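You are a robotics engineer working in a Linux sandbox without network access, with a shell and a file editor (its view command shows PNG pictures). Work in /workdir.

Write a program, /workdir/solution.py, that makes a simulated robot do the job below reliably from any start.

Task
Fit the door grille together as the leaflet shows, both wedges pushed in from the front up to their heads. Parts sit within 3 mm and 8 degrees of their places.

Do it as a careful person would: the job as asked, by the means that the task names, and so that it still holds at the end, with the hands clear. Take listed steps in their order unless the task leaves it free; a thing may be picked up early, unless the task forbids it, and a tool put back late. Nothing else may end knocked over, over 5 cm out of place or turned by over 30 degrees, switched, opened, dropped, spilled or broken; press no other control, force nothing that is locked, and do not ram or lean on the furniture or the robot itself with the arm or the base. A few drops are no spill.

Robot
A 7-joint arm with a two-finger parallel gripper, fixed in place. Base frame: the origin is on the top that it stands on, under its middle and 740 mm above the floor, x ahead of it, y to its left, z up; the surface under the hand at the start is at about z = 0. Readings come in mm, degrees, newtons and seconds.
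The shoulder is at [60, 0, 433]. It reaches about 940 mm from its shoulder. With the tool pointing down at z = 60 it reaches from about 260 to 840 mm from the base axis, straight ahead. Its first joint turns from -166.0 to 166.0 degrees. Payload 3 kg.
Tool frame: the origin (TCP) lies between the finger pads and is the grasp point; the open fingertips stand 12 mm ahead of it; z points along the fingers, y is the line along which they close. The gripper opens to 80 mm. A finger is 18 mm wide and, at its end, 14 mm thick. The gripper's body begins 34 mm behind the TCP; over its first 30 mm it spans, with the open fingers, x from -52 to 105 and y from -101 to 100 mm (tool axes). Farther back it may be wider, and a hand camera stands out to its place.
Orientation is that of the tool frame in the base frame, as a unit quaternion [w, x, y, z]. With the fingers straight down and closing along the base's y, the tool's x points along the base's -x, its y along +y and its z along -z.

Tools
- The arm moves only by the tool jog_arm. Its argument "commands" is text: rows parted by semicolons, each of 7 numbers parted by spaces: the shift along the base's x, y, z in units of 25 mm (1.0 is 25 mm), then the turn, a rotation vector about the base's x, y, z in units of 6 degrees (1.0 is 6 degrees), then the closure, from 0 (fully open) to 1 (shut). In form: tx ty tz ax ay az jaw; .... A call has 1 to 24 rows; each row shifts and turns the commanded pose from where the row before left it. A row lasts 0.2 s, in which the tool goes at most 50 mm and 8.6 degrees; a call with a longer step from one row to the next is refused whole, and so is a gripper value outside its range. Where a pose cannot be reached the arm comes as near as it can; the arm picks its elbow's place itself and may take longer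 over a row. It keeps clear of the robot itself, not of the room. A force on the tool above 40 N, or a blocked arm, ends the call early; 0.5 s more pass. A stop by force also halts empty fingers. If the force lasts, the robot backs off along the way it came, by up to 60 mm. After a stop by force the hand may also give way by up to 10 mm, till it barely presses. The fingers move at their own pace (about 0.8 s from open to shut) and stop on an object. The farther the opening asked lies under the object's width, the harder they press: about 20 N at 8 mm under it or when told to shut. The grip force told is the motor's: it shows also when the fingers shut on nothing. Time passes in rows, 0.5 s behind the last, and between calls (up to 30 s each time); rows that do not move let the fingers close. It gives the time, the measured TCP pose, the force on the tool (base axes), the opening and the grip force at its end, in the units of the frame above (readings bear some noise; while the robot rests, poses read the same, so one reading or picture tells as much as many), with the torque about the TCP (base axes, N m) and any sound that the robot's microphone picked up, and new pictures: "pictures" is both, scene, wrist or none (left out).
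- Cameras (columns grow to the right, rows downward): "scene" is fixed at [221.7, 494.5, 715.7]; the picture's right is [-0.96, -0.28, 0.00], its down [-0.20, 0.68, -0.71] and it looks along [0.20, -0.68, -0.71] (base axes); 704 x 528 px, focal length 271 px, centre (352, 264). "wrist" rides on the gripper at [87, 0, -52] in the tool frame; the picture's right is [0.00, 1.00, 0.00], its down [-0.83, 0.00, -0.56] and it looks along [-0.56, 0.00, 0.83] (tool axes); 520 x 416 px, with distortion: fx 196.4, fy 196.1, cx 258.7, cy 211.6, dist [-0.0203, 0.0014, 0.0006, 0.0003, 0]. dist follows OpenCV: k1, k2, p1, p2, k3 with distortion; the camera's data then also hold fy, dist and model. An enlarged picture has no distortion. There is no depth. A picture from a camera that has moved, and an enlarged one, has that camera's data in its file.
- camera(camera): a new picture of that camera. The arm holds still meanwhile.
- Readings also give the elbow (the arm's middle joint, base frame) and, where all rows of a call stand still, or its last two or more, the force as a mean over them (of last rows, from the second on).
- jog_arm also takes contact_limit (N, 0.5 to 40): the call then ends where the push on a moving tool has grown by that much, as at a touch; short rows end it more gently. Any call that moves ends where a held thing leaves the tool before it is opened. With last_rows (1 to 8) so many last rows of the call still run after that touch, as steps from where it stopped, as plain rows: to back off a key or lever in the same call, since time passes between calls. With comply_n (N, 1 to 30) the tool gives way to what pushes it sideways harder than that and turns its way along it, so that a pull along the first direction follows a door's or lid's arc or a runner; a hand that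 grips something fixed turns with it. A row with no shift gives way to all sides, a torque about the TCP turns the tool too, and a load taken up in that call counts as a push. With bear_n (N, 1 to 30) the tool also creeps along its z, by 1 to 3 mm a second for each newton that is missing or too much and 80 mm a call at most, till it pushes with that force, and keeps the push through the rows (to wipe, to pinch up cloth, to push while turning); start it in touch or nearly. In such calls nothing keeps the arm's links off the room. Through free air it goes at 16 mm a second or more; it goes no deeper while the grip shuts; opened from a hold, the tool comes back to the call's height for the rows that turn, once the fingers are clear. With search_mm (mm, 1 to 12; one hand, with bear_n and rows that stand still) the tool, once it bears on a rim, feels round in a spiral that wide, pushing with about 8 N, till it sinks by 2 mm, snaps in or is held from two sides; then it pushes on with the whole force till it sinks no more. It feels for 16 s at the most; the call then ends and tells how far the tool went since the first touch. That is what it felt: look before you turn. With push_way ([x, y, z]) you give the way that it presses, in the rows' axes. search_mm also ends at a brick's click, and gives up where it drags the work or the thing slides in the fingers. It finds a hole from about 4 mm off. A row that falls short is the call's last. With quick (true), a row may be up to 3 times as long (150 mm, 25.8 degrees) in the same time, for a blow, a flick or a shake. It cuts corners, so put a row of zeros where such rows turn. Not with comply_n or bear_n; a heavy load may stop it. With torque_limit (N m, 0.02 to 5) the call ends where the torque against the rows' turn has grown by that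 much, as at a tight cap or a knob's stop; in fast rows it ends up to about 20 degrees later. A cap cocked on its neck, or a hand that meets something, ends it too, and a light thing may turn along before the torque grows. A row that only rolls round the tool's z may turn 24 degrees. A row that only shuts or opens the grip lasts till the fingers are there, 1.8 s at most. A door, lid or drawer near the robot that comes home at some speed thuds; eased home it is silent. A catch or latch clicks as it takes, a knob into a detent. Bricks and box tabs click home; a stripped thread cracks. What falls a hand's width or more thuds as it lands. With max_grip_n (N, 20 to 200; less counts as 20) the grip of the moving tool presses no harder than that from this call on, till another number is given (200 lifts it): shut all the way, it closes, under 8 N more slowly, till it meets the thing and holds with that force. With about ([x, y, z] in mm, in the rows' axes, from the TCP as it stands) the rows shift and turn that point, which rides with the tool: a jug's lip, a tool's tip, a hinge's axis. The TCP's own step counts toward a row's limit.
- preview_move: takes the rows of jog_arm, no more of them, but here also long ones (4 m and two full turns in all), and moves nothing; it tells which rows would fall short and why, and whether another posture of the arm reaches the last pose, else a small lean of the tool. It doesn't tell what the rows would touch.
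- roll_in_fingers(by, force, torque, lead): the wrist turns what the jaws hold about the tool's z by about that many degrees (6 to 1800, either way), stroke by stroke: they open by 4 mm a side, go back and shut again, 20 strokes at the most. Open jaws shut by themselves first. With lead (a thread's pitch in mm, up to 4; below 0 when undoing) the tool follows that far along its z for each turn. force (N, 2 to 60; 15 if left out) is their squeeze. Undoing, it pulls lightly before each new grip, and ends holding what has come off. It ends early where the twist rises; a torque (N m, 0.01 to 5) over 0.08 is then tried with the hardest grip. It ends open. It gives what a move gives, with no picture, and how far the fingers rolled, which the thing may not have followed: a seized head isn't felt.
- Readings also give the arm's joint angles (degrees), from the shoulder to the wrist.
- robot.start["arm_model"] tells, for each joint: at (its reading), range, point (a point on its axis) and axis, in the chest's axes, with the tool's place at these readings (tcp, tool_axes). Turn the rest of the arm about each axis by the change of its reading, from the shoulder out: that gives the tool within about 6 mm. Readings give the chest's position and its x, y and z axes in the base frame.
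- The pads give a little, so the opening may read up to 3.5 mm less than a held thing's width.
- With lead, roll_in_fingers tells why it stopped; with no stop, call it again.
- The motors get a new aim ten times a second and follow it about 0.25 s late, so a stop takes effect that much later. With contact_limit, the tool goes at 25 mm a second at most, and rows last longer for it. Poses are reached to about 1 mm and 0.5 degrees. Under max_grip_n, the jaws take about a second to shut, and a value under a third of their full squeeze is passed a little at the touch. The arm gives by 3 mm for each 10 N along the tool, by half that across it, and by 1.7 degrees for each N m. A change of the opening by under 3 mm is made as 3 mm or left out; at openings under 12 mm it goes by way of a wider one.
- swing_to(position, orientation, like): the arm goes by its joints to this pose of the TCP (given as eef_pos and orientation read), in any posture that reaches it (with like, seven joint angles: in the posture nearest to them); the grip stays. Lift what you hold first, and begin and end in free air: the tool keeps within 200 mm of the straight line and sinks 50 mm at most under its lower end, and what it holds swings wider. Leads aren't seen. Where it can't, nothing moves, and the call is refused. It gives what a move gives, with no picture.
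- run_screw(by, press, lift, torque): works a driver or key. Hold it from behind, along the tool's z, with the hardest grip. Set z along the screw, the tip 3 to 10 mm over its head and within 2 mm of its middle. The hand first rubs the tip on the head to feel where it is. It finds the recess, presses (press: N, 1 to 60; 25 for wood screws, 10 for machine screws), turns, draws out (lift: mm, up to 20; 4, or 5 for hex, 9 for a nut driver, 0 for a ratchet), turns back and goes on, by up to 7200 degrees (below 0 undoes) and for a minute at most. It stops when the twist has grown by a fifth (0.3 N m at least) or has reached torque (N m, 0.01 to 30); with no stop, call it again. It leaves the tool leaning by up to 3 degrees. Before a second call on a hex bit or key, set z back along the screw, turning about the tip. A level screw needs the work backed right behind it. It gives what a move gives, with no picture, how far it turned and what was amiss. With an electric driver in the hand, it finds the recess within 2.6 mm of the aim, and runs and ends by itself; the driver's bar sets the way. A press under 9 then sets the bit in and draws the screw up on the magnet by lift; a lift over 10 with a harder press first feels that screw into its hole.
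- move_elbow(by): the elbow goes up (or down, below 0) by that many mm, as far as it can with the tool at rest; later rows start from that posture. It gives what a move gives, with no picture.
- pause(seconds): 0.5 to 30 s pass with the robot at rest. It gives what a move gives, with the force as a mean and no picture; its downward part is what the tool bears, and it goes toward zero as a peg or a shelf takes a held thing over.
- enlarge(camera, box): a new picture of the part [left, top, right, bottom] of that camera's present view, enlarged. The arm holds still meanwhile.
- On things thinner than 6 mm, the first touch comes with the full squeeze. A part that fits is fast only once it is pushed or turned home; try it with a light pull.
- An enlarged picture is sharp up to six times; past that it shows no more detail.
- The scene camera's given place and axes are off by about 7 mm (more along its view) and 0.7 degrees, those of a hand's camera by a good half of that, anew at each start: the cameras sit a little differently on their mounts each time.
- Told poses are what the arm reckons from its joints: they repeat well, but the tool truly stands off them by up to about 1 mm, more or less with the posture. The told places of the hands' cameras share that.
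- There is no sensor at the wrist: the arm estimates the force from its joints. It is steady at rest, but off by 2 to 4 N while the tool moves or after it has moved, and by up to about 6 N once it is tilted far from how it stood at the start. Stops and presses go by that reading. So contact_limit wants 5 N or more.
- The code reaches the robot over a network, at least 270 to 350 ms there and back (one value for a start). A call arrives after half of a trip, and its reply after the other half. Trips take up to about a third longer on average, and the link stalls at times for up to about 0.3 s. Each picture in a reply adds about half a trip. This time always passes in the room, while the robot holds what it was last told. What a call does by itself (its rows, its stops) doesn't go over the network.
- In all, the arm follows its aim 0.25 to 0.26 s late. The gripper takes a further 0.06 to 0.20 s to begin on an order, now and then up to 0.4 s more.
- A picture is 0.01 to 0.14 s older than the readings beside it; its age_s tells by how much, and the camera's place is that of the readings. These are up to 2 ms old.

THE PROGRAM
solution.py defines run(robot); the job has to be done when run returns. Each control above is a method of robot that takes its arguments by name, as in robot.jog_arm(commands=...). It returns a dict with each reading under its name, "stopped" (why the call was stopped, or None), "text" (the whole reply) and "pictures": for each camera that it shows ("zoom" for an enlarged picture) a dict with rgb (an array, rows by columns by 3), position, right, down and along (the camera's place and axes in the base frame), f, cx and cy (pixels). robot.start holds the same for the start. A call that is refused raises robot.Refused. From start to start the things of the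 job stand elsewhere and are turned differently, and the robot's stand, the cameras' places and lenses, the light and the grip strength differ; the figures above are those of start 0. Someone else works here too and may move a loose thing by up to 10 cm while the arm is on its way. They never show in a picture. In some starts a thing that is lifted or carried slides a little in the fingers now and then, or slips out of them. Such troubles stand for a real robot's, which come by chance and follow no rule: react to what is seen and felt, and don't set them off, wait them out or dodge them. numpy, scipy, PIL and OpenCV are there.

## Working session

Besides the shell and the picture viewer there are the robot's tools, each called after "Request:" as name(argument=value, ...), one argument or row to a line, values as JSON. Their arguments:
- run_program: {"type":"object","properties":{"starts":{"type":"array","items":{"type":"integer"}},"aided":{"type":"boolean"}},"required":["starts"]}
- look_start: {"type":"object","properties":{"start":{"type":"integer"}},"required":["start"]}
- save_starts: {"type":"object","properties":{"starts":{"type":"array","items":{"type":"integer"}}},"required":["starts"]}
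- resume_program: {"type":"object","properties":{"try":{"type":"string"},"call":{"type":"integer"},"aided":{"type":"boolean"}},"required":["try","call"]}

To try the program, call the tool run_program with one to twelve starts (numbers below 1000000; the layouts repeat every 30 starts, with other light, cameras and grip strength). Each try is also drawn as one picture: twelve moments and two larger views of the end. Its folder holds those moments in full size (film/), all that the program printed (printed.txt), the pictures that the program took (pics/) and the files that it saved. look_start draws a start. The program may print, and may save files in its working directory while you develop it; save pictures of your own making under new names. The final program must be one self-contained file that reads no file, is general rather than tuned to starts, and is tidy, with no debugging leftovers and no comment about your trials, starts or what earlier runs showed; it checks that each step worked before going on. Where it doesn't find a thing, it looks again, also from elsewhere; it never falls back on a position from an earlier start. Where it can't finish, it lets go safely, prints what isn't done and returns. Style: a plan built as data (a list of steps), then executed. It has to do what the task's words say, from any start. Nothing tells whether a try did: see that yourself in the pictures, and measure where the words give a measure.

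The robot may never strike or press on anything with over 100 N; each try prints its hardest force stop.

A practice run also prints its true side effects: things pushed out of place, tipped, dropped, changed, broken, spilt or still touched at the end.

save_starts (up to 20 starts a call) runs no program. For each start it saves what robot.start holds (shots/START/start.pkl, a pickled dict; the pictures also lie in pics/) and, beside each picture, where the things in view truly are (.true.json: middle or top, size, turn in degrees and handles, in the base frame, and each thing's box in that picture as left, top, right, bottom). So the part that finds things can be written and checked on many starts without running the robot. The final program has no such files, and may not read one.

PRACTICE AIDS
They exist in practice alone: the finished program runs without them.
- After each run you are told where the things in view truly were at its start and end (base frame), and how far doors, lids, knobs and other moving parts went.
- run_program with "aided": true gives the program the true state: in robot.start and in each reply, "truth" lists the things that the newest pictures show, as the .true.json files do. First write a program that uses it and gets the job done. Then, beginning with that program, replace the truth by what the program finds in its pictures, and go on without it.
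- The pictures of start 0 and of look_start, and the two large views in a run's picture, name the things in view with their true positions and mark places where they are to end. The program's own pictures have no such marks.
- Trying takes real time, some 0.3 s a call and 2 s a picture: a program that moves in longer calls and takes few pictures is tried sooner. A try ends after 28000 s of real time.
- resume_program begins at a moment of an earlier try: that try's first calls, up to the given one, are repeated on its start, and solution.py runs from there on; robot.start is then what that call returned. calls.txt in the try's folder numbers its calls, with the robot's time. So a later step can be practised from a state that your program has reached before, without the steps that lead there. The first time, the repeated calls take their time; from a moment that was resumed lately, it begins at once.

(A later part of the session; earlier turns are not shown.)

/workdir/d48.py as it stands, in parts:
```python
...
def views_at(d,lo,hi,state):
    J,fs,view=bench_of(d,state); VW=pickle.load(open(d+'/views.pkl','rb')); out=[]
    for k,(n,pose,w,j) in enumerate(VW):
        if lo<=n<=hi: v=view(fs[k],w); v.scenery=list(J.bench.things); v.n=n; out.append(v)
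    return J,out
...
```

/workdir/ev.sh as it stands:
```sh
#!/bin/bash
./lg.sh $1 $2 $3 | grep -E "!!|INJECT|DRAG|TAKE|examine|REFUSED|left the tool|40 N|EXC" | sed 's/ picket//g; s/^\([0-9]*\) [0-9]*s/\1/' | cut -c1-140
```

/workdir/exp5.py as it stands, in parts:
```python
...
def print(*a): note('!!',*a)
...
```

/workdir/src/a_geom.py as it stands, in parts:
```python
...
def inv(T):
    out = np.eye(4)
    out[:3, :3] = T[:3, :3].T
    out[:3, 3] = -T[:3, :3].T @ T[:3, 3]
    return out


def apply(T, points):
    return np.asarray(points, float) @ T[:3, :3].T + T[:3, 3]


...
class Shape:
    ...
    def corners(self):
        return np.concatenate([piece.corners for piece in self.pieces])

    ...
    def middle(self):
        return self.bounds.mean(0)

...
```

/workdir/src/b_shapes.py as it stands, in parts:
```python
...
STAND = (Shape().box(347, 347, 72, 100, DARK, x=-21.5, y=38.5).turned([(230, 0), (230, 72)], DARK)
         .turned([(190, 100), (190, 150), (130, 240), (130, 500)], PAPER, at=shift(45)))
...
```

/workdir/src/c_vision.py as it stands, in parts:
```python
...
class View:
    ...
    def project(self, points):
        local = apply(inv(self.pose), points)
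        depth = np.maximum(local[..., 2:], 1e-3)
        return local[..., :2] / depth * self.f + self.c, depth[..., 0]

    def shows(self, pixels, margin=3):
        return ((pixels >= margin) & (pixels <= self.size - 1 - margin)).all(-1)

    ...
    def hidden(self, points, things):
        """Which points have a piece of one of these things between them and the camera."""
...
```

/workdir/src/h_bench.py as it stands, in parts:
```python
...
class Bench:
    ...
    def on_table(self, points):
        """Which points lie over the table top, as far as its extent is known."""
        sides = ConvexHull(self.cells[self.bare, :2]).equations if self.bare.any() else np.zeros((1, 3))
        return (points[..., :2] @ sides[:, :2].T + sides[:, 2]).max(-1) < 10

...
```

```bash
cd /workdir && cat src/f_find.py src/g_kinds.py
```

```text
# ---------------------------------------------------------------------------
# Finding things anywhere in a picture
# ---------------------------------------------------------------------------

SHORT_LIST = 1000                           # places that are rated in full after a first, rough rating


class Rest:
    """A way in which a shape may stand or lie, at some height over the table.

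    period is the turn about the vertical after which it looks the same, lean how far it may be tilted."""

    def __init__(self, shape, period, rotation=np.eye(4), height=0.0, lean=0.1):
        corners = apply(rotation, shape.corners)
        self.shape, self.period, self.height, self.lean = shape, period, height, lean
        self.pose = shift(*-(corners.min(0) + corners.max(0))[:2] / 2, height - corners[:, 2].min()) @ rotation
        self.span = np.linalg.norm(apply(self.pose, shape.corners)[:, :2], axis=1).max()
        self.step = float(np.clip(self.span / 25, 2.5, 8))
        self.release = self.pose            # where the fingers let go of it

    def tipped(self, axis, degrees, height=0.0):
        """The same rest, reached by letting go of the shape while it leans, some height over the table."""
        rest, leaning = copy(self), turn(axis, degrees) @ self.pose
        foot = self.shape.corners[apply(leaning, self.shape.corners)[:, 2].argmin()]
        rest.release = shift(*apply(self.pose, foot)[:2], height) @ shift(*-apply(leaning, foot)) @ leaning
        return rest

    def thing(self, name, place):
        """The shape resting at a place on the table, free to slide and turn there."""
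        slack = (5, 5, 0.02 + (self.lean > 1), self.lean, self.lean, 10 if self.period else 0)
        return Thing(name, self.shape, place @ self.pose, slack, inv(self.pose))

    @cached_property
    def marks(self):
        """Points of the shape that show from above, their paints, and points just beside it."""
        skin = self.shape.skin
        upward = skin[:, 1] @ self.pose[2, :3]
        shows = (upward > -0.2) & ~self.shape.contains(skin.sum(1))
        weight = np.cumsum(shows * (upward + 0.5))
        chosen = np.searchsorted(weight, np.linspace(0.005, 0.995, 80) * weight[-1])
        corners = apply(self.pose, self.shape.corners)
        hull = corners[ConvexHull(corners[:, :2]).vertices]
        way = np.r_[0, np.cumsum(np.linalg.norm((np.roll(hull, -1, 0) - hull)[:, :2], axis=1))]
        at = np.linspace(0, way[-1], 36, endpoint=False)
        rim = np.transpose([np.interp(at, way[:-1], column, period=way[-1]) for column in hull.T])
        outward = unit(np.cross(np.roll(rim, -1, 0) - np.roll(rim, 1, 0), Z))
        return apply(self.pose, skin[chosen, 0]), self.shape.paint[chosen], rim + (1.5 + 1.2 * self.step) * outward


def grid(centre, radius, step):
    """Points on a level disc."""
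    offsets = np.mgrid[-radius:radius + 1:step, -radius:radius + 1:step, 0:1].reshape(3, -1).T
    return centre + offsets[np.linalg.norm(offsets, axis=1) <= radius]


def commonest_colours(view, points):
    """Up to three colours that cover the most of these points."""
    pixels = view.project(points)[0]
    u, v = pixels[view.shows(pixels)].round().astype(int).T
    colours, found = view.colours[v, u], []
    while len(found) < 3 and len(colours) > 20:
        distance = (((colours[:, None] - colours[::4]) / (0.15, 0.015, 0.02)) ** 2).sum(2)
        alike = distance[:, (distance < 1).sum(0).argmax()] < 5
        found.append(np.median(colours[alike], 0))
        colours = colours[~alike]
    return found


def proposals(views, things, rest, places, heading):
    """Scores and places where a resting shape's paints suit what the things leave uncovered."""
    points, paints, beside = rest.marks
    main = np.bincount(paints).argmax()
    covers = [view.cover(things, main) for view in views]

    def sample(view, cover, where, pictures, *which):
        at = view.index(where)
        shows = cover[at] < where[..., 2]
        return np.where(shows, pictures[(*which, *at)], 0), shows

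    layers = np.array_split(points[paints == main][np.argsort(points[paints == main, 2])], 3)[::-1]
    probes = np.array([layer[np.linalg.norm(layer[:, :2], axis=1).argmin()] for layer in layers])
    probes = np.concatenate([apply(turn(Z, yaw), probes) for yaw in range(0, 360, 90)])
    suits, seen = found = np.zeros((2, len(views), len(places)))
    for k, (view, cover) in enumerate(zip(views, covers)):
        near = view.shows(view.project(places + Z * probes[0, 2])[0], -40)
        found[:, k, near] = np.max(sample(view, cover, places[near, None] + probes, view.paints, main), 2)
    turns = math.ceil(math.radians(rest.period) * rest.span / (2 * rest.step)) or 1
    yaws = heading + np.linspace(0, rest.period, turns, endpoint=False)
    grounds = [0.25 * view.paints[[TABLE, WOOD]].max(0).astype(np.float32) - 0.5 * view.paints[main] for view in views]

    def rate(which, every):
        sums = np.zeros((4, len(which), turns))
        for (k, yaw), (view, cover, ground, near) in product(enumerate(yaws), zip(views, covers, grounds, seen > 0)):
            on, off = (places[which[near[which]], None] + apply(turn(Z, yaw), p[::every]) for p in (points, beside))
            samples = (*sample(view, cover, on, view.paints, paints[::every]), *sample(view, cover, off, ground))
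            sums[:, near[which], k] += [values.mean(1, float) for values in samples]
        return sums[0] / (sums[1] + 0.15) + sums[2] / (sums[3] + 0.15)

    likely = np.flatnonzero(suits.sum(0) > 0.35 * seen.sum(0))
    if len(likely) > SHORT_LIST:
        likely = likely[np.argsort(-rate(likely, 7).max(1))[:SHORT_LIST]]
    scores, places = rate(likely, 1), places[likely]
    best = scores.max(1)
    while best.max(initial=0) > 0.25:
        i = best.argmax()
        score, place = scores[i].max(), shift(*places[i]) @ turn(Z, yaws[scores[i].argmax()])
        yield score, place
        if rest.period == 360 and scores[i, scores[i].argmax() - turns // 2] > score - 0.15:
            yield score, place @ turn(Z, 180)
        distance = np.linalg.norm(places - places[i], axis=1)
        best -= (distance < 6 + 1.5 * rest.step) + 0.03 * (distance < 50)


def support(view, thing, others):
    """How well a picture bears out a thing's edges and its paints (0 to 1), and how much of it shows."""
    every = 1 + len(thing.shape.skin) // 500
    skin, paints = thing.shape.skin[::every], thing.shape.paint[::every]
    points = apply(thing.pose, skin[:, 0])
    pixels = view.project(points)[0]
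    if not view.shows(pixels).any():
        return 0.0, 0.0, 0.0
    facing = (unit(view.pose[:3, 3] - points) * (skin[:, 1] @ thing.pose[:3, :3].T)).sum(1).clip(0)
    facing *= ~view.hidden(points, [thing])
    seen = facing * view.shows(pixels) * ~view.hidden(points, others)
    edges, directions, rim = view.contour(thing, others, 3.0)
    if rim.sum() < 6 or not seen.any():
        return 0.0, 0.0, 0.0
    edges = apply(thing.pose, edges[rim])
    edge_pixels, normals = view.across(edges, directions[rim] @ thing.pose[:3, :3].T)
    reach = np.maximum(1.3 * view.f[0] / view.project(edges)[1], 1.8)
    offset, strength = view.nearest_edges(edge_pixels, normals, reach)
    borne = strength * np.maximum(1 - (offset / reach) ** 2, 0)
    facing_each_way = (normals @ circle(2, 0, n=24)[:12, :2].T) ** 4
    weakest = ((borne @ facing_each_way + 2 * borne.mean()) / (facing_each_way.sum(0) + 2)).min()
    return ((borne.mean() + weakest) / 2,
            view.paints[(paints, *view.index(points))] @ seen / seen.sum(), seen.sum() / facing.sum())


def verdict(thing, views, others):
    """How well several pictures bear a thing out (0 to 1); None if too little of it shows."""
    edges, paints, seen = np.transpose([support(view, thing, others) for view in views])
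    enough = min(0.35, 45 / np.ptp(thing.shape.bounds, axis=0).max())
    return np.average(edges * paints, weights=seen ** 2) if seen.sum() > enough else None


def exposure(thing, views, others):
    """A weight (0 to 1) for a find that is partly hidden, even in the two pictures that show the most of it."""
    return math.sqrt(np.mean(sorted(support(view, thing, others)[2] for view in views)[-2:]))


def hops_on_table(thing):
    """Other starts for the fit of a resting thing.

    The holes of a rail also match when it is half a pitch off, and the sides of a picket all along its length."""
    size = np.ptp(thing.shape.bounds, axis=0)
    holes_show, tall_lies = size[0] > 200 and abs(thing.pose[2, 2]) > 0.5, size[2] > 100 and thing.pose[2, 2] < 0.7
    ways = both_ways(3 * X, 3 * Y, *[PITCH / 2 * X] * int(holes_show), *[7.5 * X, 15 * X] * int(tall_lies))
    yaws = both_ways(math.degrees(10 / size.max())) if thing.slack[5] else ()
    return [*(shift(*way) for way in ways), *(turn(Z, yaw) for yaw in yaws)]


def settle(thing, views, others, reach, hops=()):
    """Fits a thing, also from starts some hops aside (in the axes of its pivot); returns the best verdict."""
    def attempt(pose, reaches):
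        trial = replace(thing, pose=pose)
        fit([trial], views, others, reaches=reaches)
        return verdict(trial, views, others) or 0.0, trial.pose

    score, thing.pose = attempt(thing.pose, np.geomspace(reach, 1, 5))
    for _ in range(3):
        trials = [attempt(thing.pose @ thing.pivot @ hop @ inv(thing.pivot), (2, 1.4, 1)) for hop in hops]
        better, pose = max(trials, key=lambda trial: trial[0], default=(0, None))
        if better < 1.04 * score + 0.01:
            break
        score, thing.pose = better, pose
    return score


def loosen(thing, views, others, score):
    """Lets a resting thing lean where several pictures show that it does; returns the verdict on it."""
    level = inv(thing.pose) @ shift(*thing.middle) @ turn(Z, yaw_of(thing.pose @ thing.pivot))
    tilts = np.degrees(5 / np.ptp(apply(inv(level), thing.shape.corners), axis=0)[1::-1]) * 2
    trial = replace(thing, slack=(5, 5, 5, *tilts, 10), pivot=level)
    hops = [*(turn(axis) for axis in both_ways(X * tilts[0], Y * tilts[1])), shift(z=4), *hops_on_table(thing)]
    leaning = settle(trial, views, others, 3, hops)
    if leaning < 1.15 * score + 0.02 or trial.corners[:, 2].min() < -2:
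        return score
    thing.pose, thing.slack = trial.pose, (5, 5, 0.1, 0.2, 0.2, 10)
    thing.pivot = inv(trial.pose) @ shift(*trial.middle) @ turn(Z, yaw_of(trial.pose @ level))
    return leaning


def tell_apart(thing, views, others, score, lookalikes):
    """Tries a thing in the other poses in which it looks much the same; returns the best verdict."""
    trials = [replace(thing, pose=thing.pose @ alike, pivot=inv(alike) @ thing.pivot) for alike in lookalikes]
    for trial in trials:
        if trial.corners[:, 2].min() > -2 and (better := settle(trial, views, others, 1.5)) > score:
            score, thing.pose, thing.pivot = better, trial.pose, trial.pivot
    return score


def overlaps(thing, other, share=0.2):
    """Whether more than a share of a thing lies inside another."""
    if np.linalg.norm(thing.middle - other.middle) > sum(np.linalg.norm(np.ptp(t.shape.bounds, axis=0)) / 2
                                                        for t in (thing, other)):
        return False
    skin = thing.shape.skin[::1 + len(thing.shape.skin) // 400]
    points = apply(inv(other.pose) @ thing.pose, skin[:, 0] - 1.2 * skin[:, 1])
    return other.shape.contains(points).mean() > share


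# ---------------------------------------------------------------------------
# The kinds of parts, how to hold them, and the plan
# ---------------------------------------------------------------------------

@dataclass(eq=False)
class Grip:
    """The tool's pose in a part's frame, before and after the closing fingers have turned the part their way.

    A grip with a landing of its own is a makeshift: it serves only to set the part down elsewhere."""
    pose: np.ndarray
    settled: np.ndarray
    width: float
    cost: float
    spare: float = 14.0         # room between the open fingers and the part, both sides together
    gape: float = 0.0           # more of it, to come over a part that lies askew
    landing: Rest = None

    @property
    def parting(self):
        return self.width + self.spare

    @property
    def opening(self):
        return self.parting + self.gape


def grips(pad, yaws, tilts, width, cost=0.0, axes=np.eye(4), skew=np.eye(4), backs=(0,), **how):
    """Grips with the pads' middle at a point or some way back from it.

    In the axes given they close level at these yaws, tilted about the closing line."""
    ways = [(axes @ turn(Z, yaw) @ turn(Y, tilt) @ DOWN @ shift(z=-3.5 - back), cost + abs(tilt) / 20 + back / 3)
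            for yaw, tilt, back in product(yaws, tilts, backs)]
    return [Grip(shift(*pad) @ skew @ way, shift(*pad) @ way, width, total, **how) for way, total in ways]


@dataclass(eq=False)
class Kind:
    """rests: the usual ways to be found; fallen: the ways to lie after a fall."""
    name: str
    shape: Shape
    rests: list
    fallen: list = ()
    grips: list = ()
    turns: tuple = (0,)         # turns about its own z that suit its seat
    entries: tuple = ()         # shifts off its seat at which it is checked on its way in
    push: float = 10.0          # newtons to press it home with
    rise: float = 8.0           # how far it has to be lifted to come clear of what it rests on
    approach: float = 55.0      # how far the hand comes and goes along its fingers
    drop: float = 0.0           # how far it slides down to its seat by itself
    shoulders: float = 0.0      # how far over its seat it has to pass the shoulders of the posts
    spin: float = 0.05          # how far it may turn in its seat, where that shows
    laid: Rest = None           # how it is set down on the table
    leaning: list = ()          # ways for a long part to rest with one end on something
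    may_lean: bool = False      # whether it can be taken with the closing line tilted
    lookalikes: list = ()       # poses, in its own frame, in which it looks much the same

    @property
    def long(self):
        return bool(self.leaning)

    def backed(self, tool):
        return tool @ shift(z=-self.approach)


ROUND = range(0, 360, 15)


def picket_kind(name, shape, turns, lying, **how):
    holds = (grips((0, 0, 156.5), ROUND, [0, *both_ways(10, 20, 30)], 10, spare=16)
             + grips((0, 0, 114), ROUND, both_ways(45, 60, 75, 90), 10, 2, backs=(3, 5.5, 8)))
    standing = Rest(shape, 0, lean=0.6)
    leaning = [*(Rest(shape, 360, turn(Y, lying + a), lean=3) for a in both_ways(7, 16, 25)),
               *(Rest(shape, 360, turn(Y, a), lean=5) for a in (10, 20, 32, 48))]
    fallen = [Rest(shape, 360, turn(Y, lying), lean=0.6), standing]
    return Kind(name, shape, [Rest(shape, 0, height=8, lean=0.6)], fallen, holds, turns, [Z * 105, Z * 28], rise=38,
                laid=standing, leaning=leaning, may_lean=True, **how)


def gape(length, width, degrees):
    """How much wider a rectangle gets when it is turned from lying along the pads."""
    return length * abs(math.sin(math.radians(degrees))) + width * (math.cos(math.radians(degrees)) - 1)


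def rail_kind(name, shape, width, hover, **how):
    """A rail that leans turns on edge in the fingers; it is then stood on the table and pushed over."""
    flat = Rest(shape, 180)
    holds = (grips((0, 0, 7.5), (0, 180), [0], width, spare=12) + grips((0, 0, 9.8), (0, 180), [0], width, 1, spare=12)
             + grips((0, 0, 13), (0, 180), both_ways(10), width, 2, spare=12))
    for side in (1, -1):
        landing = flat.tipped(X, -89 * side)
        for skew, x, (y, spare) in product(range(0, 79, 6), (0, 45, -45), ((0, 12), (2.5, 9), (-2.5, 9))):
            holds += grips((x, 0, RAIL / 2), (0, 180), [0], RAIL, 3 + abs(x) / 15 + abs(y), turn(X, 90 * side),
                           turn(X, -skew * side) @ shift(z=y), (1,), spare=spare, gape=gape(width, RAIL, skew),
                           landing=landing)
    rests = [Rest(shape, 180, height=12), Rest(shape, 360, turn(X, 40), lean=5)]
    return Kind(name, shape, rests, [flat, Rest(shape, 180, turn(X, 90))], holds, (0, 180),
                [Z * (hover + 16), Z * hover], rise=15, laid=flat,
                leaning=[Rest(shape, 360, turn(Y, a), lean=3) for a in (4, 10)], **how)


def wedge_kind():
    upright, holds = Rest(WEDGE, 360), []
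    for yaw, cost in ((90, 2), (270, 0)):
        holds += (grips((0, -17.5, 10.5), [yaw], [0], 12, cost)
                  + grips((0, -19.5, 14), [yaw], both_ways(15, 30, 45), 12, cost))
        for skew in range(-30, 31, 6):
            how = {"skew": turn(Z, skew), "landing": upright}
            holds += grips((0, -15, 14.5), [yaw], [0, *both_ways(30, 40, 45, 50)], 12, 2 + abs(skew) / 10,
                           spare=12, gape=gape(20, 12, skew), **how)
            for y in (8, 15):
                holds += grips((0, y, 13.6), [yaw], both_ways(36, 42, 48), 14, 6 + abs(skew) / 10, **how)
        for skew in range(-15, 16, 5):
            holds += grips((0, 0, 13.6), [yaw + 90], [0, *both_ways(30, 40, 48)], 50, 4 + abs(skew) / 4,
                           skew=turn(Z, skew), spare=12, landing=upright)
    sides = {side: Rest(WEDGE, 360, turn(Y, -90 * side)) for side in (1, -1)}
    for side, yaw in product((1, -1), (0, 180)):
        camera_low = (side > 0) == (yaw == 0)
        holds += grips((7.2 * side, 0, 4.5), [yaw], [66 if camera_low else -40], 50, 3, spare=10,
                       landing=upright.tipped(Y, -14 * side, 8))
    holds += grips((0, -15, 7.5), (90, 270), [180], 12, 3, spare=12, landing=sides[1].tipped(Y, -89))
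    holds += grips((0, -13.5, 8), (0, 180), [0], 12, 3, turn(X, 90) @ turn(Y, 180) @ turn(Z, 90), spare=12,
                   landing=sides[1].tipped(X, 89))
    fallen = [*sides.values(), Rest(WEDGE, 360, turn(Y, 180)), Rest(WEDGE, 360, turn(X, 90))]
    return Kind("brass wedge", WEDGE, [upright], fallen, holds, (0,),
                [np.array([0, -42, 22]), np.array([0, -36, 1.5])], push=14, approach=30, laid=upright,
                may_lean=True)


def ring_kind():
    """A ring that lies flat is taken by its wall, with one finger inside. One that stands on its rim is laid flat."""
    rolls = [shift(z=25.8) @ turn(Y, roll) @ shift(z=-25.8) for roll in both_ways(*np.arange(26.5, 180, 26.5))]
    holds = (grips((0, 0, 43.5), (0, 180), [0, *both_ways(6)], 8.2, spare=16)
             + grips((0, 0, 46), (0, 180), both_ways(11, 16), 8.2, 1, spare=16))
    for side, bearing in product((1, -1), (0, *both_ways(15, 30))):
        wall = shift(z=25.8) @ turn(Y, bearing) @ shift(0, -5.6 * side, 14.9) @ turn(X, 90 * side)
        holds += grips(np.zeros(3), (0, 180), [0], 7.5, 3 + abs(bearing) / 15, wall, spare=8)
    for roll in rolls[2:]:
        holds += grips(apply(roll, (0, 0, 44)), (0, 180), [0, *both_ways(15)], 8.2, 3, turn(twist(roll)[3:]), spare=16,
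                       landing=Rest(RING, 360, turn(X, 90) @ inv(roll)).tipped(X, -89))
    fallen = [Rest(RING, 360, turn(X, 90), lean=0.6), Rest(RING, 360, turn(Y, 53), lean=2)]
    return Kind("copper ring", RING, [Rest(RING, 180, height=7, lean=0.6)], fallen, holds, (0, 180), [Z * 84, Z * 13],
                rise=24, lookalikes=rolls)


def finial_kind(name, shape, lying):
    upright = Rest(shape, 0)
    holds = (grips((0, 0, 10.5), ROUND, [0], 19) + grips((0, 0, 13.8), ROUND, both_ways(12, 22, 32, 45), 19)
             + grips((0, 0, 11), ROUND, both_ways(45, 60, 75, 90), 19, 1, backs=(1, 3.5, 6))
             + grips((0, 0, 34), ROUND, [0, *both_ways(*range(14, 68, 7))], 21.6, 4, landing=upright))
    return Kind(name, shape, [upright], [Rest(shape, 360, turn(Y, lying), lean=0.6)], holds, ROUND, [Z * 40, Z * 21],
                laid=upright, may_lean=True)


TWISTED_PICKET = picket_kind("twisted picket", TWISTED, (0, 90, 180, 270), 90, spin=20,
                             lookalikes=[turn(Z, yaw) for yaw in (45, *both_ways(11, 22, 33))])
BEADED_PICKET = picket_kind("beaded picket", BEADED, ROUND, 93.6)
SLOTTED_RAIL = rail_kind("slotted rail", SLOTTED, 24, POST_TOP - LEDGE + 5, drop=35, shoulders=SHOULDER - LEDGE)
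CAP_RAIL = rail_kind("cap rail", CAP, 28, POST_TOP - SHOULDER + 5, push=15)
BALL_FINIAL = finial_kind("ball finial", BALL, 87.6)
BUD_FINIAL = finial_kind("bud finial", BUD, 90)
COPPER_RING = ring_kind()
BRASS_WEDGE = wedge_kind()
PICKETS = (TWISTED_PICKET, BEADED_PICKET)
KINDS = {kind.name: kind
         for kind in (*PICKETS, SLOTTED_RAIL, CAP_RAIL, COPPER_RING, BRASS_WEDGE, BALL_FINIAL, BUD_FINIAL)}

GRILLE_FRAME = Kind("frame", FRAME, [Rest(FRAME, 180)])
LEAFLET_STAND = Kind("leaflet", LEAFLET, [Rest(LEAFLET, 360)])
HOLDERS = [Kind("picket rack", RACK, [Rest(RACK, 180)]), Kind("ring tray", TRAY, [Rest(TRAY, 180)]),
           Kind("rail rest", REST, [Rest(REST, 180)])]


@dataclass(eq=False)
class Step:
    """One part goes to a seat, given in the frame of the thing that takes it.

    review lists the kinds of parts to look over once more afterwards."""
    what: str
    kind: Kind
    onto: Kind
    seat: tuple
    review: tuple = ()

    def seat_among(self, things):
        return next(thing for thing in things if thing.name == self.onto.name).pose @ shift(*self.seat)


TOP = SHOULDER + RAIL
PLAN = [
    Step("left twisted picket", TWISTED_PICKET, GRILLE_FRAME, (-PITCH, 0, BAR - 22)),
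    Step("right twisted picket", TWISTED_PICKET, GRILLE_FRAME, (PITCH, 0, BAR - 22)),
    Step("beaded picket", BEADED_PICKET, GRILLE_FRAME, (0, 0, BAR - 22)),
    Step("slotted rail", SLOTTED_RAIL, GRILLE_FRAME, (0, 0, LEDGE)),
    Step("first ring", COPPER_RING, SLOTTED_RAIL, (-1.5 * PITCH, 0, 1)),
    Step("second ring", COPPER_RING, SLOTTED_RAIL, (-0.5 * PITCH, 0, 1)),
    Step("third ring", COPPER_RING, SLOTTED_RAIL, (0.5 * PITCH, 0, 1)),
    Step("fourth ring", COPPER_RING, SLOTTED_RAIL, (1.5 * PITCH, 0, 1), review=(SLOTTED_RAIL, COPPER_RING)),
    Step("cap rail", CAP_RAIL, GRILLE_FRAME, (0, 0, SHOULDER)),
    Step("left wedge", BRASS_WEDGE, GRILLE_FRAME, (-POST, 1.35, TOP)),
    Step("right wedge", BRASS_WEDGE, GRILLE_FRAME, (POST, 1.35, TOP)),
    Step("left ball finial", BALL_FINIAL, GRILLE_FRAME, (-PITCH, 0, TOP)),
    Step("right ball finial", BALL_FINIAL, GRILLE_FRAME, (PITCH, 0, TOP)),
    Step("bud finial", BUD_FINIAL, GRILLE_FRAME, (0, 0, TOP), review=(CAP_RAIL, BRASS_WEDGE, BALL_FINIAL, BUD_FINIAL)),
]
```

```bash
cd /workdir && cat src/c_vision.py; cat d48.py d35.py; ./ev.sh 040_start44 | head -40
```

```text
# ---------------------------------------------------------------------------
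# Pictures and the fitting of shapes to them
# ---------------------------------------------------------------------------

PIXEL_ORIGIN = 0.5
EDGE_CONTRAST = 0.06
TABLE_LIKE = ((0.5, 0.09, 0.09), (0.4, 0.04, 0.05), (0.4, 0.025, 0.035))    # ever closer bounds on its colour
HUES = np.array([0, 1, 2, 2, 3, 4, 2])      # paints of one hue differ in brightness alone
COLOURS = np.array([                        # mean and spread of each paint's colour, relative to the table's
    [(-0.05, 0.00, 0.005), (0.22, 0.022, 0.030)],
    [(-0.29, 0.115, -0.045), (0.22, 0.040, 0.060)],
    [(-0.53, -0.035, 0.135), (0.20, 0.030, 0.040)],
    [(-0.28, -0.030, 0.100), (0.28, 0.030, 0.038)],
    [(-0.38, 0.29, 0.00), (0.25, 0.080, 0.100)],
    [(-0.15, 0.14, -0.27), (0.35, 0.050, 0.105)],
    [(0.12, -0.04, 0.10), (0.17, 0.030, 0.035)]], np.float32)


def paint_odds(colours):
    colours = colours.clip((-0.7, -0.06, -0.32), (1, 0.3, 0.15)).astype(np.float32)
    likeness = np.array([np.exp(-0.5 * (((colours - mean) / spread) ** 2).sum(2)) for mean, spread in COLOURS])
    rivals = np.tensordot(HUES[:, None] != HUES, likeness, 1)
    return (likeness / (likeness + rivals + 0.03)).astype(np.float16)


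@dataclass(eq=False)
class Thing:
    """A shape at a pose. slack is how far the pose may be off, along and about the axes of pivot."""
    name: str
    shape: Shape
    pose: np.ndarray
    slack: tuple = (0, 0, 0, 0, 0, 0)
    pivot: np.ndarray = field(default_factory=lambda: np.eye(4))

    @property
    def middle(self):
        return apply(self.pose, self.shape.middle)

    @property
    def corners(self):
        return apply(self.pose, self.shape.corners)

    @property
    def cloud(self):
        return apply(self.pose, self.shape.cloud)


@dataclass(eq=False)
class Mount:
    """How a camera truly sits, in the axes of its told place, and in what colour it shows the table."""
    slack: tuple
    pose: np.ndarray = field(default_factory=lambda: np.eye(4))
    table_colour: np.ndarray = None
    pivot: np.ndarray = field(default_factory=lambda: np.eye(4))


class View:
    """A picture, freed from distortion, with its camera. hand lists what of the robot is in view."""

    def __init__(self, picture, mount, hand=()):
        rgb = np.ascontiguousarray(picture["rgb"])
        self.f = np.array([picture["f"], picture.get("fy", picture["f"])], float)
        self.c = np.array([picture["cx"], picture["cy"]], float) - PIXEL_ORIGIN
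        if picture.get("dist") is not None:
            K = np.array([[self.f[0], 0, self.c[0]], [0, self.f[1], self.c[1]], [0, 0, 1]])
            rgb = cv2.undistort(rgb, K, np.array(picture["dist"], float))
        self.rgb, self.mount, self.hand = rgb, mount, list(hand)
        self.scenery = None                 # in a picture from close by: the things that are known to cover the table
        self.size = np.array(rgb.shape[1::-1])
        self.told = shift(*picture["position"])
        self.told[:3, :3] = Rotation.from_matrix(
            np.array([picture["right"], picture["down"], picture["along"]], float).T).as_matrix()
        self.tone = np.log(cv2.GaussianBlur(rgb.astype(np.float32), (0, 0), 0.8) + 25)

    @property
    def pose(self):
        return self.told @ self.mount.pose

    @property
    def colours(self):
        """Brightness, redness and blueness of each pixel."""
        red, green, blue = np.log(cv2.GaussianBlur(self.rgb.astype(np.float32), (0, 0), 0.8) + 10).transpose(2, 0, 1)
        return np.dstack([(red + green + blue) / 3, red - green, blue - green])

    def lights(self, colours):
        """What the bare table tells of the light: its brightness and, from close by, the tint of the hand's shadow."""
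        colours = colours[4::8, 4::8]
        table = (np.abs(colours) < TABLE_LIKE[-1]).all(2)
        yield np.median(colours[table, 0]) * X if table.mean() > 0.1 else 0
        if self.scenery:
            tint, free = 0, self.unexplained(self.scenery)[4::8, 4::8]
            for reach in TABLE_LIKE:
                table = free * (np.abs(colours - tint) < reach).all(2)
                tint = (cv2.GaussianBlur(table[..., None] * colours, (0, 0), 8)
                        / (cv2.GaussianBlur(table, (0, 0), 8)[..., None] + 0.03))
            yield cv2.resize(tint, tuple(self.size))

    @cached_property
    def paints(self):
        """For each paint a picture that tells, from 0 to 1, how well each pixel suits it."""
        colours = self.colours - self.mount.table_colour
        return np.max([paint_odds(colours - light) for light in self.lights(colours)], 0)

    def index(self, points):
        """Row and column of the pixel that shows each point; those out of sight get the picture's border."""
        camera = np.c_[np.diag([*self.f, 0])[:, :2], [*self.c + 0.5, 1]] @ inv(self.pose)[:3]
        u, v, depth = np.tensordot(camera[:, :3].astype(np.float32), points.astype(np.float32), (1, -1)) + (
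            camera[:, 3].astype(np.float32).reshape(3, *[1] * (points.ndim - 1)))
        depth = depth.clip(1e-3)
        return (v / depth).clip(0, self.size[1] - 1).astype(int), (u / depth).clip(0, self.size[0] - 1).astype(int)

    def cover(self, things, paint=None):
        """For each pixel, how high a point must lie to show over these things.

        The hand and the picture's border cover everything, and so do pieces that look like a paint."""
        layers = []
        for thing in [*things, *self.hand]:
            for piece in thing.shape.pieces:
                corners = apply(thing.pose, piece.corners)
                pixels, depth = self.project(corners)
                opaque = thing in self.hand or (paint is not None and HUES[piece.paint] == HUES[paint])
                if depth.min() > 5:
                    layers.append((1e4 if opaque else corners[:, 2].max(), pixels.round().astype(np.int32)))
        heights = np.pad(np.full(self.size[::-1] - 4, -1e4, np.float32), 2, constant_values=1e4)
        for height, pixels in sorted(layers, key=lambda layer: layer[0]):
            cv2.fillConvexPoly(heights, cv2.convexHull(pixels), height - 0.5)
        return heights

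    def unexplained(self, things):
        """A mask of the pixels that show none of these things."""
        return (self.cover(things) < -1).astype(np.float32)

    def project(self, points):
        local = apply(inv(self.pose), points)
        depth = np.maximum(local[..., 2:], 1e-3)
        return local[..., :2] / depth * self.f + self.c, depth[..., 0]

    def shows(self, pixels, margin=3):
        return ((pixels >= margin) & (pixels <= self.size - 1 - margin)).all(-1)

    def box_around(self, points):
        """The part of the picture to enlarge for these points, or None where they fill most of it."""
        pixels = self.project(points)[0].clip(0, self.size)
        share = max(((np.ptp(pixels, axis=0) + 16) / self.size).max(), 1 / 6)
        if share > 0.8:
            return None
        corner = ((pixels.min(0) + pixels.max(0) - share * self.size) / 2).clip(0, (1 - share) * self.size)
        return [round(v) for v in (*corner, *(corner + share * self.size))]

    def on_plane(self, pixels, z):
        rays = np.concatenate([(pixels - self.c) / self.f, np.ones_like(pixels[..., :1])], -1) @ self.pose[:3, :3].T
        return self.pose[:3, 3] + rays * ((z - self.pose[2, 3]) / np.minimum(rays[..., 2:], -1e-3))

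    def hidden(self, points, things):
        """Which points have a piece of one of these things between them and the camera."""
        out = np.zeros(len(points), bool)
        for thing in [*things, *self.hand]:
            back = inv(thing.pose)
            eye, ends = apply(back, self.pose[:3, 3]), apply(back, points)
            to_pieces, radii = thing.shape.spheres[:, :3] - eye, thing.shape.spheres[:, 3]
            grazed = (to_pieces ** 2).sum(1) - (unit(ends - eye) @ to_pieces.T) ** 2 < radii ** 2
            for k in np.flatnonzero(grazed.any(0)):
                near, planes = np.flatnonzero(grazed[:, k] & ~out), thing.shape.pieces[k].planes
                start = planes[:, :3] @ eye + planes[:, 3] + 0.3
                slope = (ends[near] - eye) @ planes[:, :3].T
                cut = -start / np.where(np.abs(slope) < 1e-9, 1e-9, slope)
                enter = np.where(slope < 0, cut, 0).max(1, initial=0)
                out[near] = enter < np.where(slope >= 0, cut, 1).min(1, initial=1)
        return out

    def contour(self, thing, others=(), spacing=5.0):
        """Evenly spread points on the edges of a thing that should show, with their directions.

        Both are in the thing's own frame; the third result tells which lie on its outline or round a hole."""
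        a, b, n1, n2 = thing.shape.edges.transpose(1, 0, 2)
        to_eye = apply(inv(thing.pose), self.pose[:3, 3]) - a
        s1, s2 = (n1 * to_eye).sum(1), (n2 * to_eye).sum(1)
        bend = (n1 * n2).sum(1)
        rim = ((s1 > 0) != (s2 > 0)) | ((s1 > 0) & (bend > 1.0005))
        live = np.flatnonzero(rim | ((s1 > 0) & (bend < 0.87)))
        sight = unit(to_eye[live])
        length = np.linalg.norm(np.cross(b[live] - a[live], sight), axis=1)
        length *= self.f[0] / np.linalg.norm(to_eye[live] - (b[live] - a[live]) / 2, axis=1)
        ends = np.cumsum(length)
        along = np.arange(spacing / 2, length.sum(), spacing)
        k = np.minimum(np.searchsorted(ends, along), len(live) - 1)
        part, k = 1 - (ends[k] - along) / length[k], live[k]
        points = a[k] + (b[k] - a[k]) * part[:, None]
        world = apply(thing.pose, points)
        keep = np.flatnonzero(self.shows(self.project(world)[0]))
        keep = keep[~self.hidden(world[keep], [thing, *others])]
        return points[keep], unit(b[k] - a[k])[keep], rim[k][keep]

    def across(self, points, directions):
        """Pixels of points on edges, and the picture's unit vectors across those edges."""
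        pixels = self.project(points)[0]
        along = unit(self.project(points + 0.1 * directions)[0] - pixels)
        return pixels, along[:, ::-1] * (1, -1)

    def nearest_edges(self, pixels, normals, reach):
        """Looks along each normal for the best edge: its offset in pixels and its strength (0 to 1)."""
        n = int(np.clip(np.ceil(np.max(reach)), 2, 40))
        steps = np.arange(-n - 2, n + 3)
        line = pixels[:, None] + normals[:, None] * steps[:, None]
        beside = (normals[:, ::-1] * (1.5, -1.5))[:, None]
        profile = sum(cv2.remap(self.tone, (line + k * beside).astype(np.float32), None, cv2.INTER_LINEAR,
                                borderMode=cv2.BORDER_REPLICATE) for k in (-1, 0, 1)) / 3
        slope = np.linalg.norm(profile[:, 2:] - profile[:, :-2], axis=2)
        left, mid, right = slope[:, :-2], slope[:, 1:-1], slope[:, 2:]
        offset = steps[2:-2] + 0.5 * (right - left) / np.maximum(2 * mid - left - right, 1e-6)
        strength = ((mid > left) & (mid >= right)) * mid ** 2 / (mid ** 2 + EDGE_CONTRAST ** 2)
        best = np.argmax(strength * np.exp(-2 * (offset / np.reshape(reach, (-1, 1))) ** 2), 1)
        rows = np.arange(len(best))
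        return offset[rows, best].clip(-n, n), strength[rows, best]


def match(view, thing, others, reach_mm, spacing=5.0):
    """Pairs a thing's edges with a picture's: points, gradients, offsets (pixels) and weights."""
    points, directions, _ = view.contour(thing, others, spacing)
    if not len(points):
        return None
    points = apply(thing.pose, points)
    pixels, normals = view.across(points, directions @ thing.pose[:3, :3].T)
    local = apply(inv(view.pose), points)
    scale = view.f[0] / local[:, 2]
    reach = np.maximum(reach_mm * scale, 1.5)
    offset, strength = view.nearest_edges(pixels, normals, reach)
    gradient = np.c_[normals, -(normals * local[:, :2]).sum(1) / local[:, 2]] * scale[:, None]
    weight = strength * np.maximum(1 - (offset / reach) ** 2, 0) ** 2
    return points, gradient @ view.pose[:3, :3].T, offset, weight


def jacobian(pose, points, gradient):
    """How the offsets change as a frame shifts along and turns about its own axes."""
    R = pose[:3, :3]
    return np.c_[gradient @ R, np.cross(points - pose[:3, 3], gradient) @ R * math.pi / 180]


def fit(things, views, others=(), mounts=(), reaches=(3, 2, 1.5, 1, 0.7, 0.5, 0.5), spacing=5.0):
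    """Moves things, and the mounts given, within their slack until their edges lie on the pictures'."""
    free = [*things, *mounts]
    column = {id(item): 6 * i for i, item in enumerate(free)}
    origins = [item.pose @ item.pivot for item in free]
    stiffness = 1 / np.maximum(np.concatenate([item.slack for item in free]), 1e-4) ** 2
    for reach in reaches:
        H = np.diag(stiffness)
        g = -stiffness * np.concatenate([twist(inv(o) @ item.pose @ item.pivot) for o, item in zip(origins, free)])
        for view in views:
            for thing in things:
                found = match(view, thing, [t for t in (*things, *others) if t is not thing], reach, spacing)
                if found is None:
                    continue
                points, gradient, offset, weight = found
                J = np.zeros((len(points), len(g)))
                J[:, column[id(thing)]:][:, :6] = jacobian(thing.pose @ thing.pivot, points, gradient)
                if view.mount in mounts:
                    J[:, column[id(view.mount)]:][:, :6] = -jacobian(view.pose @ view.mount.pivot, points, gradient)
                H += J.T @ (J * weight[:, None])
                g += J.T @ (offset * weight)
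        for item, step in zip(free, np.linalg.solve(H, g).reshape(-1, 6)):
            item.pose = item.pose @ item.pivot @ untwist(step) @ inv(item.pivot)
from d35 import *
def views_at(d,lo,hi,state):
    J,fs,view=bench_of(d,state); VW=pickle.load(open(d+'/views.pkl','rb')); out=[]
    for k,(n,pose,w,j) in enumerate(VW):
        if lo<=n<=hi: v=view(fs[k],w); v.scenery=list(J.bench.things); v.n=n; out.append(v)
    return J,out
def state_before(d,n): return max(os.path.basename(f) for f in glob.glob(d+'/state[0-9][0-9][0-9].pkl') if int(f[-7:-4])<n)
def pm(v,k): return cv2.cvtColor((v.paints[k]*255).astype('u1'),8)
if __name__=='__main__':
  ims=[]
  for d,lo,hi,name in (('runs/028_start1',348,351,'bud finial'),('runs/028_start4',129,131,'beaded picket')):
    J,vs=views_at(d,lo,hi,state_before(d,lo)); b=J.bench; p=[t for t in b.loose if t.name==name][0]; o=b.without(p)
    print(settle(p,vs,o,4,hops_on_table(p)),[np.round(support(v,p,o),2) for v in vs])
    for v in vs:
        pts=apply(p.pose,p.shape.skin[:,0]); vis=~v.hidden(pts,b.things)&v.shows(v.project(pts)[0]); c=v.colours-v.mount.table_colour
        print(np.percentile(c[v.index(pts[vis])],[10,50,90],axis=0))
        ims+=[overlay(v,[p],1.1,others=o),pm(v,GREY),pm(v,TABLE)]
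  tile(ims,3)
from dev import *
from types import SimpleNamespace as NS
def bench_of(d,state='state_end.pkl'):
    W=pickle.load(open(f'{d}/{state}','rb')); m=Mount((1,)*6,W['mount'],W['colour']); cam=untwist(np.median(W['cam'],0))
    vs=[]
    for f in sorted(glob.glob(d+'/pics/*.png'),key=lambda f:int(os.path.basename(f).split('_')[0])):
        if '/000_' in f: continue
        vs.append(f)
    def view(f,w=80):
        v=View(load(f),m); v.name=os.path.basename(f); v.hand=[Thing('h',hand_shape(w),v.told@inv(cam))]; return v
    J=Job(NS(start=W['start'])); b,a=J.bench,J.arm
    SHAPES={k.name:k.shape for k in (*KINDS.values(),GRILLE_FRAME,LEAFLET_STAND,*HOLDERS)}; SHAPES['stand']=STAND
    b.things=[Thing(n,SHAPES[n],p,s,v) for n,p,s,v in W['things']]; b.loose=[b.things[i] for i in W['loose']]
    J.fitted={PLAN[k]:b.things[i] for k,i in W['fitted'].items()}; b.base,b.planes,b.bare,b.votes=W['base'],W['planes'],W['bare'],W.get('votes'); J.truth=W.get('truth')
    b.hunches=[Thing(n,SHAPES[n],p,s,v) for n,p,s,v in W.get('hunches',())]
    a.mount=m; a.lens.mount=m; a.camera_readings,a.aim,a.pose,a.joints,a.opening,a.width,J.barred=(W[k] for k in 'cam aim pose joints opening width barred'.split())
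    return J,vs,view
if __name__=='__main__':
  ims=[]
  for s in (5,8):
    J,fs,view=bench_of(f'runs/025_start{s}'); b=J.bench; vs=[view(f) for f in fs[-4:]]
    T={5:(21,-646,133),8:(506,-7,-125)}[s]; rest=LEAFLET_STAND.rests[0]; t=rest.thing('l',shift(*T[:2])@turn(Z,T[2]))
    print(s,'true',settle(t,vs,b.things,10),[np.round(support(v,t,b.things),2) for v in vs],t.middle,yaw_of(t.pose))
    for k in (1,4):
        print([(round(float(p),2),pl[:2,3].round()) for p,pl in proposals(vs[:k],b.things,rest,b.places(b.base[:3,3],450,8),yaw_of(b.base),5)])
        print([(round(float(sc),2),th.middle.round(),round(yaw_of(th.pose))) for sc,th in b.sightings(LEAFLET_STAND,[rest],vs[:k],b.base[:3,3],450,1)])
    v=vs[1]; ims+=[overlay(v,[t],gain=1),cv2.cvtColor((v.paints[PAPER]*255).astype('u1'),8)]
    pts=apply(t.pose,LEAFLET.skin[::20,0]); print(np.percentile((v.colours-v.mount.table_colour)[v.index(pts)],[25,50,75],axis=0))
  tile(ims,2)
39  examine copper ring 0.59 [-240 -65 29] TRUE [-0.3 0.2 -0.3] tilt 0/0
45  examine ball finial 0.54 [52 53 21] TRUE [0.3 0.2 -0.2] tilt 0/0
80 REFUSED swing_to it found no way there; nothing moved
123  examine ball finial 0.51 [250 22 21] TRUE [-0.1 0.5 -0.1] tilt 0/0
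123 TAKE slotted rail [294 341 16] cost 6.5 tilt 0  to [231 473]
173 REFUSED swing_to it found no way there; nothing moved
209 TAKE twisted [640 512 95] cost 0.8 tilt 0 
263 REFUSED swing_to it found no way there; nothing moved
299 TAKE twisted [601 473 95] cost 0.8 tilt 0 
353 REFUSED swing_to it found no way there; nothing moved
389 TAKE beaded [562 435 95] cost 0.9 tilt 0 
443 REFUSED swing_to it found no way there; nothing moved
479 TAKE slotted rail [232 474 4.0] cost 3.0 tilt 0 
542 REFUSED swing_to it found no way there; nothing moved
578 TAKE copper ring [453 549 29] cost 10.5 tilt 6 
629 REFUSED swing_to it found no way there; nothing moved
665 TAKE copper ring [495 509 29] cost 9.2 tilt 1 
715 REFUSED swing_to it found no way there; nothing moved
751 TAKE copper ring [509 607 29] cost 9.2 tilt 0 
796 EXC SystemError('cpu')
```

```bash
cd /workdir && export OMP_NUM_THREADS=1 OPENBLAS_NUM_THREADS=1 && cat dev.py | head -60; cat > d85.py <<'EOF'
from d48 import *
d='runs/040_start44'
J,vs=views_at(d,0,60,'state052.pkl'); b=J.bench
for t in b.things: print(t.name,t.middle.round(),apply(inv(b.base),t.middle).round())
print([ (t['name'],np.round(t['centre'])) for t in J.truth])
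P=np.array([[167,146,10.],[210,102,20],[119,278,10]])
print('on_table',b.on_table(P))
for v in vs:
    px=v.project(P)[0]; print(v.n,v.name,v.shows(px),px.round().tolist(),v.hidden(P+Z*8,b.things))
print(STAND.bounds,[p.corners.min(0).tolist()+p.corners.max(0).tolist() for p in STAND.pieces])
EOF
python d85.py
```

```text
import json,glob,sys,pickle,time,os
for _f in sorted(glob.glob('/workdir/src/*.py')): exec(compile(open(_f).read(),_f,'exec'))
from ortho import load,tile,ortho
np.set_printoptions(precision=2,suppress=True,linewidth=180)
def overlay(view,things,gain=1.5,sc=1,spacing=3,others=(),col=(0,255,0)):
    im=np.clip(255*(view.rgb[:,:,::-1]/255.*gain)**0.8,0,255).astype('u1')
    im=cv2.resize(im,None,fx=sc,fy=sc,interpolation=cv2.INTER_CUBIC)
    for t in things:
        P,D,r=view.contour(t,[o for o in (*things,*others) if o is not t],spacing/sc)
        px=(view.project(apply(t.pose,P))[0]+0.5)*sc-0.5
        for p in px: im[int(round(p[1])),int(round(p[0]))]=col
    return im
def label(im,s):
    cv2.putText(im,str(s),(5,18),0,0.55,(0,255,255),1); return im
SH={'twisted picket':TWISTED,'beaded picket':BEADED,'slotted rail':SLOTTED,'cap rail':CAP,'copper ring':RING,'brass wedge':WEDGE,'ball finial':BALL,'bud finial':BUD,'leaflet':LEAFLET}
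def truth(s):
    T=json.load(open(f'/workdir/shots/{s%30}/pics/000_scene.true.json'))['things']
    out=[]
    for t in T:
        if t['name'] in SH:
            sh=SH[t['name']]; p=shift(*t['centre'][:2],t['centre'][2]-sh.bounds[1,2]/2)@turn(Z,t['yaw'])
            if t['name']=='slotted rail' and t['tilt']>20: p=shift(*t['centre'])@turn(Z,t['yaw'])@turn(X,-t['tilt'])@shift(z=-4)
            out.append(Thing(t['name'],sh,p))
    b=[t for t in out if t.name=='beaded picket'][0]; F=shift(z=-8)@b.pose@shift(235,-35)
    if not any(t.name=='leaflet' for t in out): out.append(Thing('leaflet',LEAFLET,F@shift(-100,287)))
    return [Thing('frame',FRAME,F),Thing('rack',RACK,F@shift(-290,35)),Thing('tray',TRAY,F@shift(-280,-95)),Thing('rest',REST,F@shift(0,-131))]+out
DATA={int(d.split('start')[1]):d for d in glob.glob('/workdir/runs/01[12]_start*')}
def views_of(s,mount):
    d=DATA[s]; log,F=pickle.load(open(d+'/log.pkl','rb')); out=[]
    for f in sorted(glob.glob(d+'/pics/*.png')):
        if '000_' in f: continue
        v=View(load(f),mount); v.name=os.path.basename(f)[:-4]
        k=min(range(len(log)),key=lambda i:np.abs(log[i][1]-v.told).sum()+1e-6*i)
        v.tool=log[k][0]; v.width=log[k][3]; v.hand=[Thing('hand',hand_shape(v.width),v.tool)]; out.append(v)
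    return out
stand [-22.  38. 250.] [458. -97. 250.]
frame [371. 293.  97.] [-0. -0. 97.]
leaflet [565.  80. 133.] [ 13. 288. 133.]
slotted rail [294. 341.  16.] [ 21. -88.  16.]
cap rail [257. 408.  16.] [   0. -162.   16.]
copper ring [509. 607.  29.] [-319. -124.   29.]
copper ring [551. 565.  29.] [-319.  -65.   29.]
bud finial [334. 135.  22.] [138.  86.  22.]
copper ring [453. 549.  29.] [-239. -123.   29.]
brass wedge [119. 277.   9.] [ 190. -167.    9.]
picket rack [601. 473.  15.] [-290.   35.   15.]
ring tray [502. 558.   7.] [-280.  -95.    7.]
rail rest [281. 384.   6.] [   0. -128.    6.]
copper ring [495. 509.  29.] [-240.  -65.   29.]
ball finial [372. 219.  21.] [52. 53. 21.]
twisted picket [601. 473.  95.] [-290.   35.   95.]
twisted picket [640. 512.  95.] [-345.   35.   95.]
beaded picket [562. 435.  95.] [-235.   35.   95.]
[('twisted picket', array([640., 513.,  95.])), ('ball finial', array([372., 219.,  21.])), ('beaded picket', array([562., 435.,  95.])), ('bud finial', array([334., 135.,  22.])), ('twisted picket', array([601., 474.,  95.])), ('ball finial', array([210., 102.,  21.])), ('copper ring', array([509., 608.,  29.])), ('copper ring', array([552., 566.,  29.])), ('copper ring', array([453., 551.,  29.])), ('copper ring', array([495., 509.,  29.])), ('slotted rail', array([294., 341.,  16.])), ('cap rail', array([257., 408.,  16.])), ('brass wedge', array([119., 278.,  10.])), ('brass wedge', array([167., 146.,  10.]))]
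on_table [ True  True  True]
2 002_wrist.png [ True  True  True] [[223.0, 79.0], [202.0, 58.0], [245.0, 133.0]] [False False False]
4 005_zoom.png [False False False] [[311.0, -104.0], [234.0, -110.0], [454.0, -17.0]] [False False False]
5 006_zoom.png [False False False] [[900.0, -1048.0], [701.0, -1064.0], [1266.0, -824.0]] [False False False]
6 007_zoom.png [False False False] [[-114.0, -1055.0], [-313.0, -1070.0], [253.0, -831.0]] [False False False]
8 009_zoom.png [False False  True] [[572.0, 212.0], [601.0, 141.0], [470.0, 341.0]] [False False False]
9 010_zoom.png [False False False] [[1344.0, -224.0], [1396.0, -354.0], [1156.0, 14.0]] [False False False]
10 012_zoom.png [False False  True] [[330.0, -224.0], [383.0, -355.0], [142.0, 14.0]] [False False False]
12 014_zoom.png [ True  True  True] [[230.0, 356.0], [276.0, 362.0], [128.0, 319.0]] [False False False]
13 015_zoom.png [False False  True] [[694.0, 130.0], [814.0, 146.0], [432.0, 36.0]] [False False False]
14 016_zoom.png [False False False] [[-320.0, 130.0], [-199.0, 146.0], [-582.0, 36.0]] [False False False]
16 020_zoom.png [False False False] [[-74.0, 113.0], [-62.0, 196.0], [-30.0, -83.0]] [False False False]
17 021_zoom.png [False False False] [[156.0, -410.0], [177.0, -258.0], [237.0, -770.0]] [False False False]
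18 022_zoom.png [False False False] [[-859.0, -411.0], [-837.0, -259.0], [-777.0, -772.0]] [False False False]
20 025_wrist.png [ True  True  True] [[276.0, 109.0], [249.0, 107.0], [328.0, 137.0]] [False False False]
22 027_zoom.png [ True  True False] [[121.0, 58.0], [126.0, 100.0], [143.0, -48.0]] [False False False]
24 030_zoom.png [False False False] [[-339.0, 311.0], [-318.0, 373.0], [-343.0, 174.0]] [False False False]
26 032_zoom.png [False False  True] [[-26.0, 315.0], [-18.0, 377.0], [13.0, 178.0]] [False False False]
28 035_zoom.png [ True  True  True] [[326.0, 303.0], [360.0, 337.0], [289.0, 196.0]] [ True False False]
30 038_zoom.png [ True  True False] [[375.0, 337.0], [335.0, 294.0], [433.0, 481.0]] [False False  True]
32 040_zoom.png [False False False] [[-126.0, -48.0], [-108.0, 55.0], [-92.0, -321.0]] [False False False]
34 043_zoom.png [False False False] [[-565.0, -54.0], [-525.0, 50.0], [-616.0, -327.0]] [False False False]
35 044_zoom.png [False False False] [[-163.0, -458.0], [-112.0, -325.0], [-229.0, -809.0]] [False False False]
37 047_zoom.png [False False False] [[-1637.0, 247.0], [-1538.0, 465.0], [-1769.0, -288.0]] [False False False]
39 049_zoom.png [False False False] [[-5360.0, -3948.0], [-4724.0, -2596.0], [-5764.0, -7766.0]] [False False False]
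42 053_zoom.png [False False False] [[-14.0, 621.0], [162.0, 651.0], [-447.0, 516.0]] [ True False False]
45 057_zoom.png [False False False] [[-672.0, -232.0], [-617.0, 65.0], [-564.0, -1060.0]] [False False False]
48 061_zoom.png [False False False] [[-493.0, 27.0], [-426.0, 110.0], [-640.0, -212.0]] [False False False]
50 063_zoom.png [False False False] [[-495.0, 26.0], [-427.0, 109.0], [-642.0, -214.0]] [False False False]
52 066_zoom.png [False False False] [[-1328.0, -1732.0], [-1211.0, -1218.0], [-1177.0, -3028.0]] [False False False]
54 068_zoom.png [False False False] [[-57.0, 197.0], [-46.0, 271.0], [-18.0, 21.0]] [False False False]
56 071_zoom.png [ True  True False] [[101.0, 55.0], [58.0, 106.0], [247.0, -8.0]] [False False False]
58 073_zoom.png [ True  True  True] [[471.0, 126.0], [442.0, 75.0], [484.0, 250.0]] [False False False]
60 076_zoom.png [ True  True False] [[365.0, 392.0], [404.0, 374.0], [270.0, 416.0]] [False  True False]
[[-195. -135.    0.]
 [ 152.  212.  500.]] [[-195.0, -135.0, 72.0, 152.0, 212.0, 100.0], [-115.0, -115.0, 0.0, 115.0, 115.0, 72.0], [-50.0, -95.0, 100.0, 140.0, 95.0, 150.0], [-50.0, -95.0, 150.0, 140.0, 95.0, 240.0], [-20.0, -65.0, 240.0, 110.0, 65.0, 500.0]]
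```

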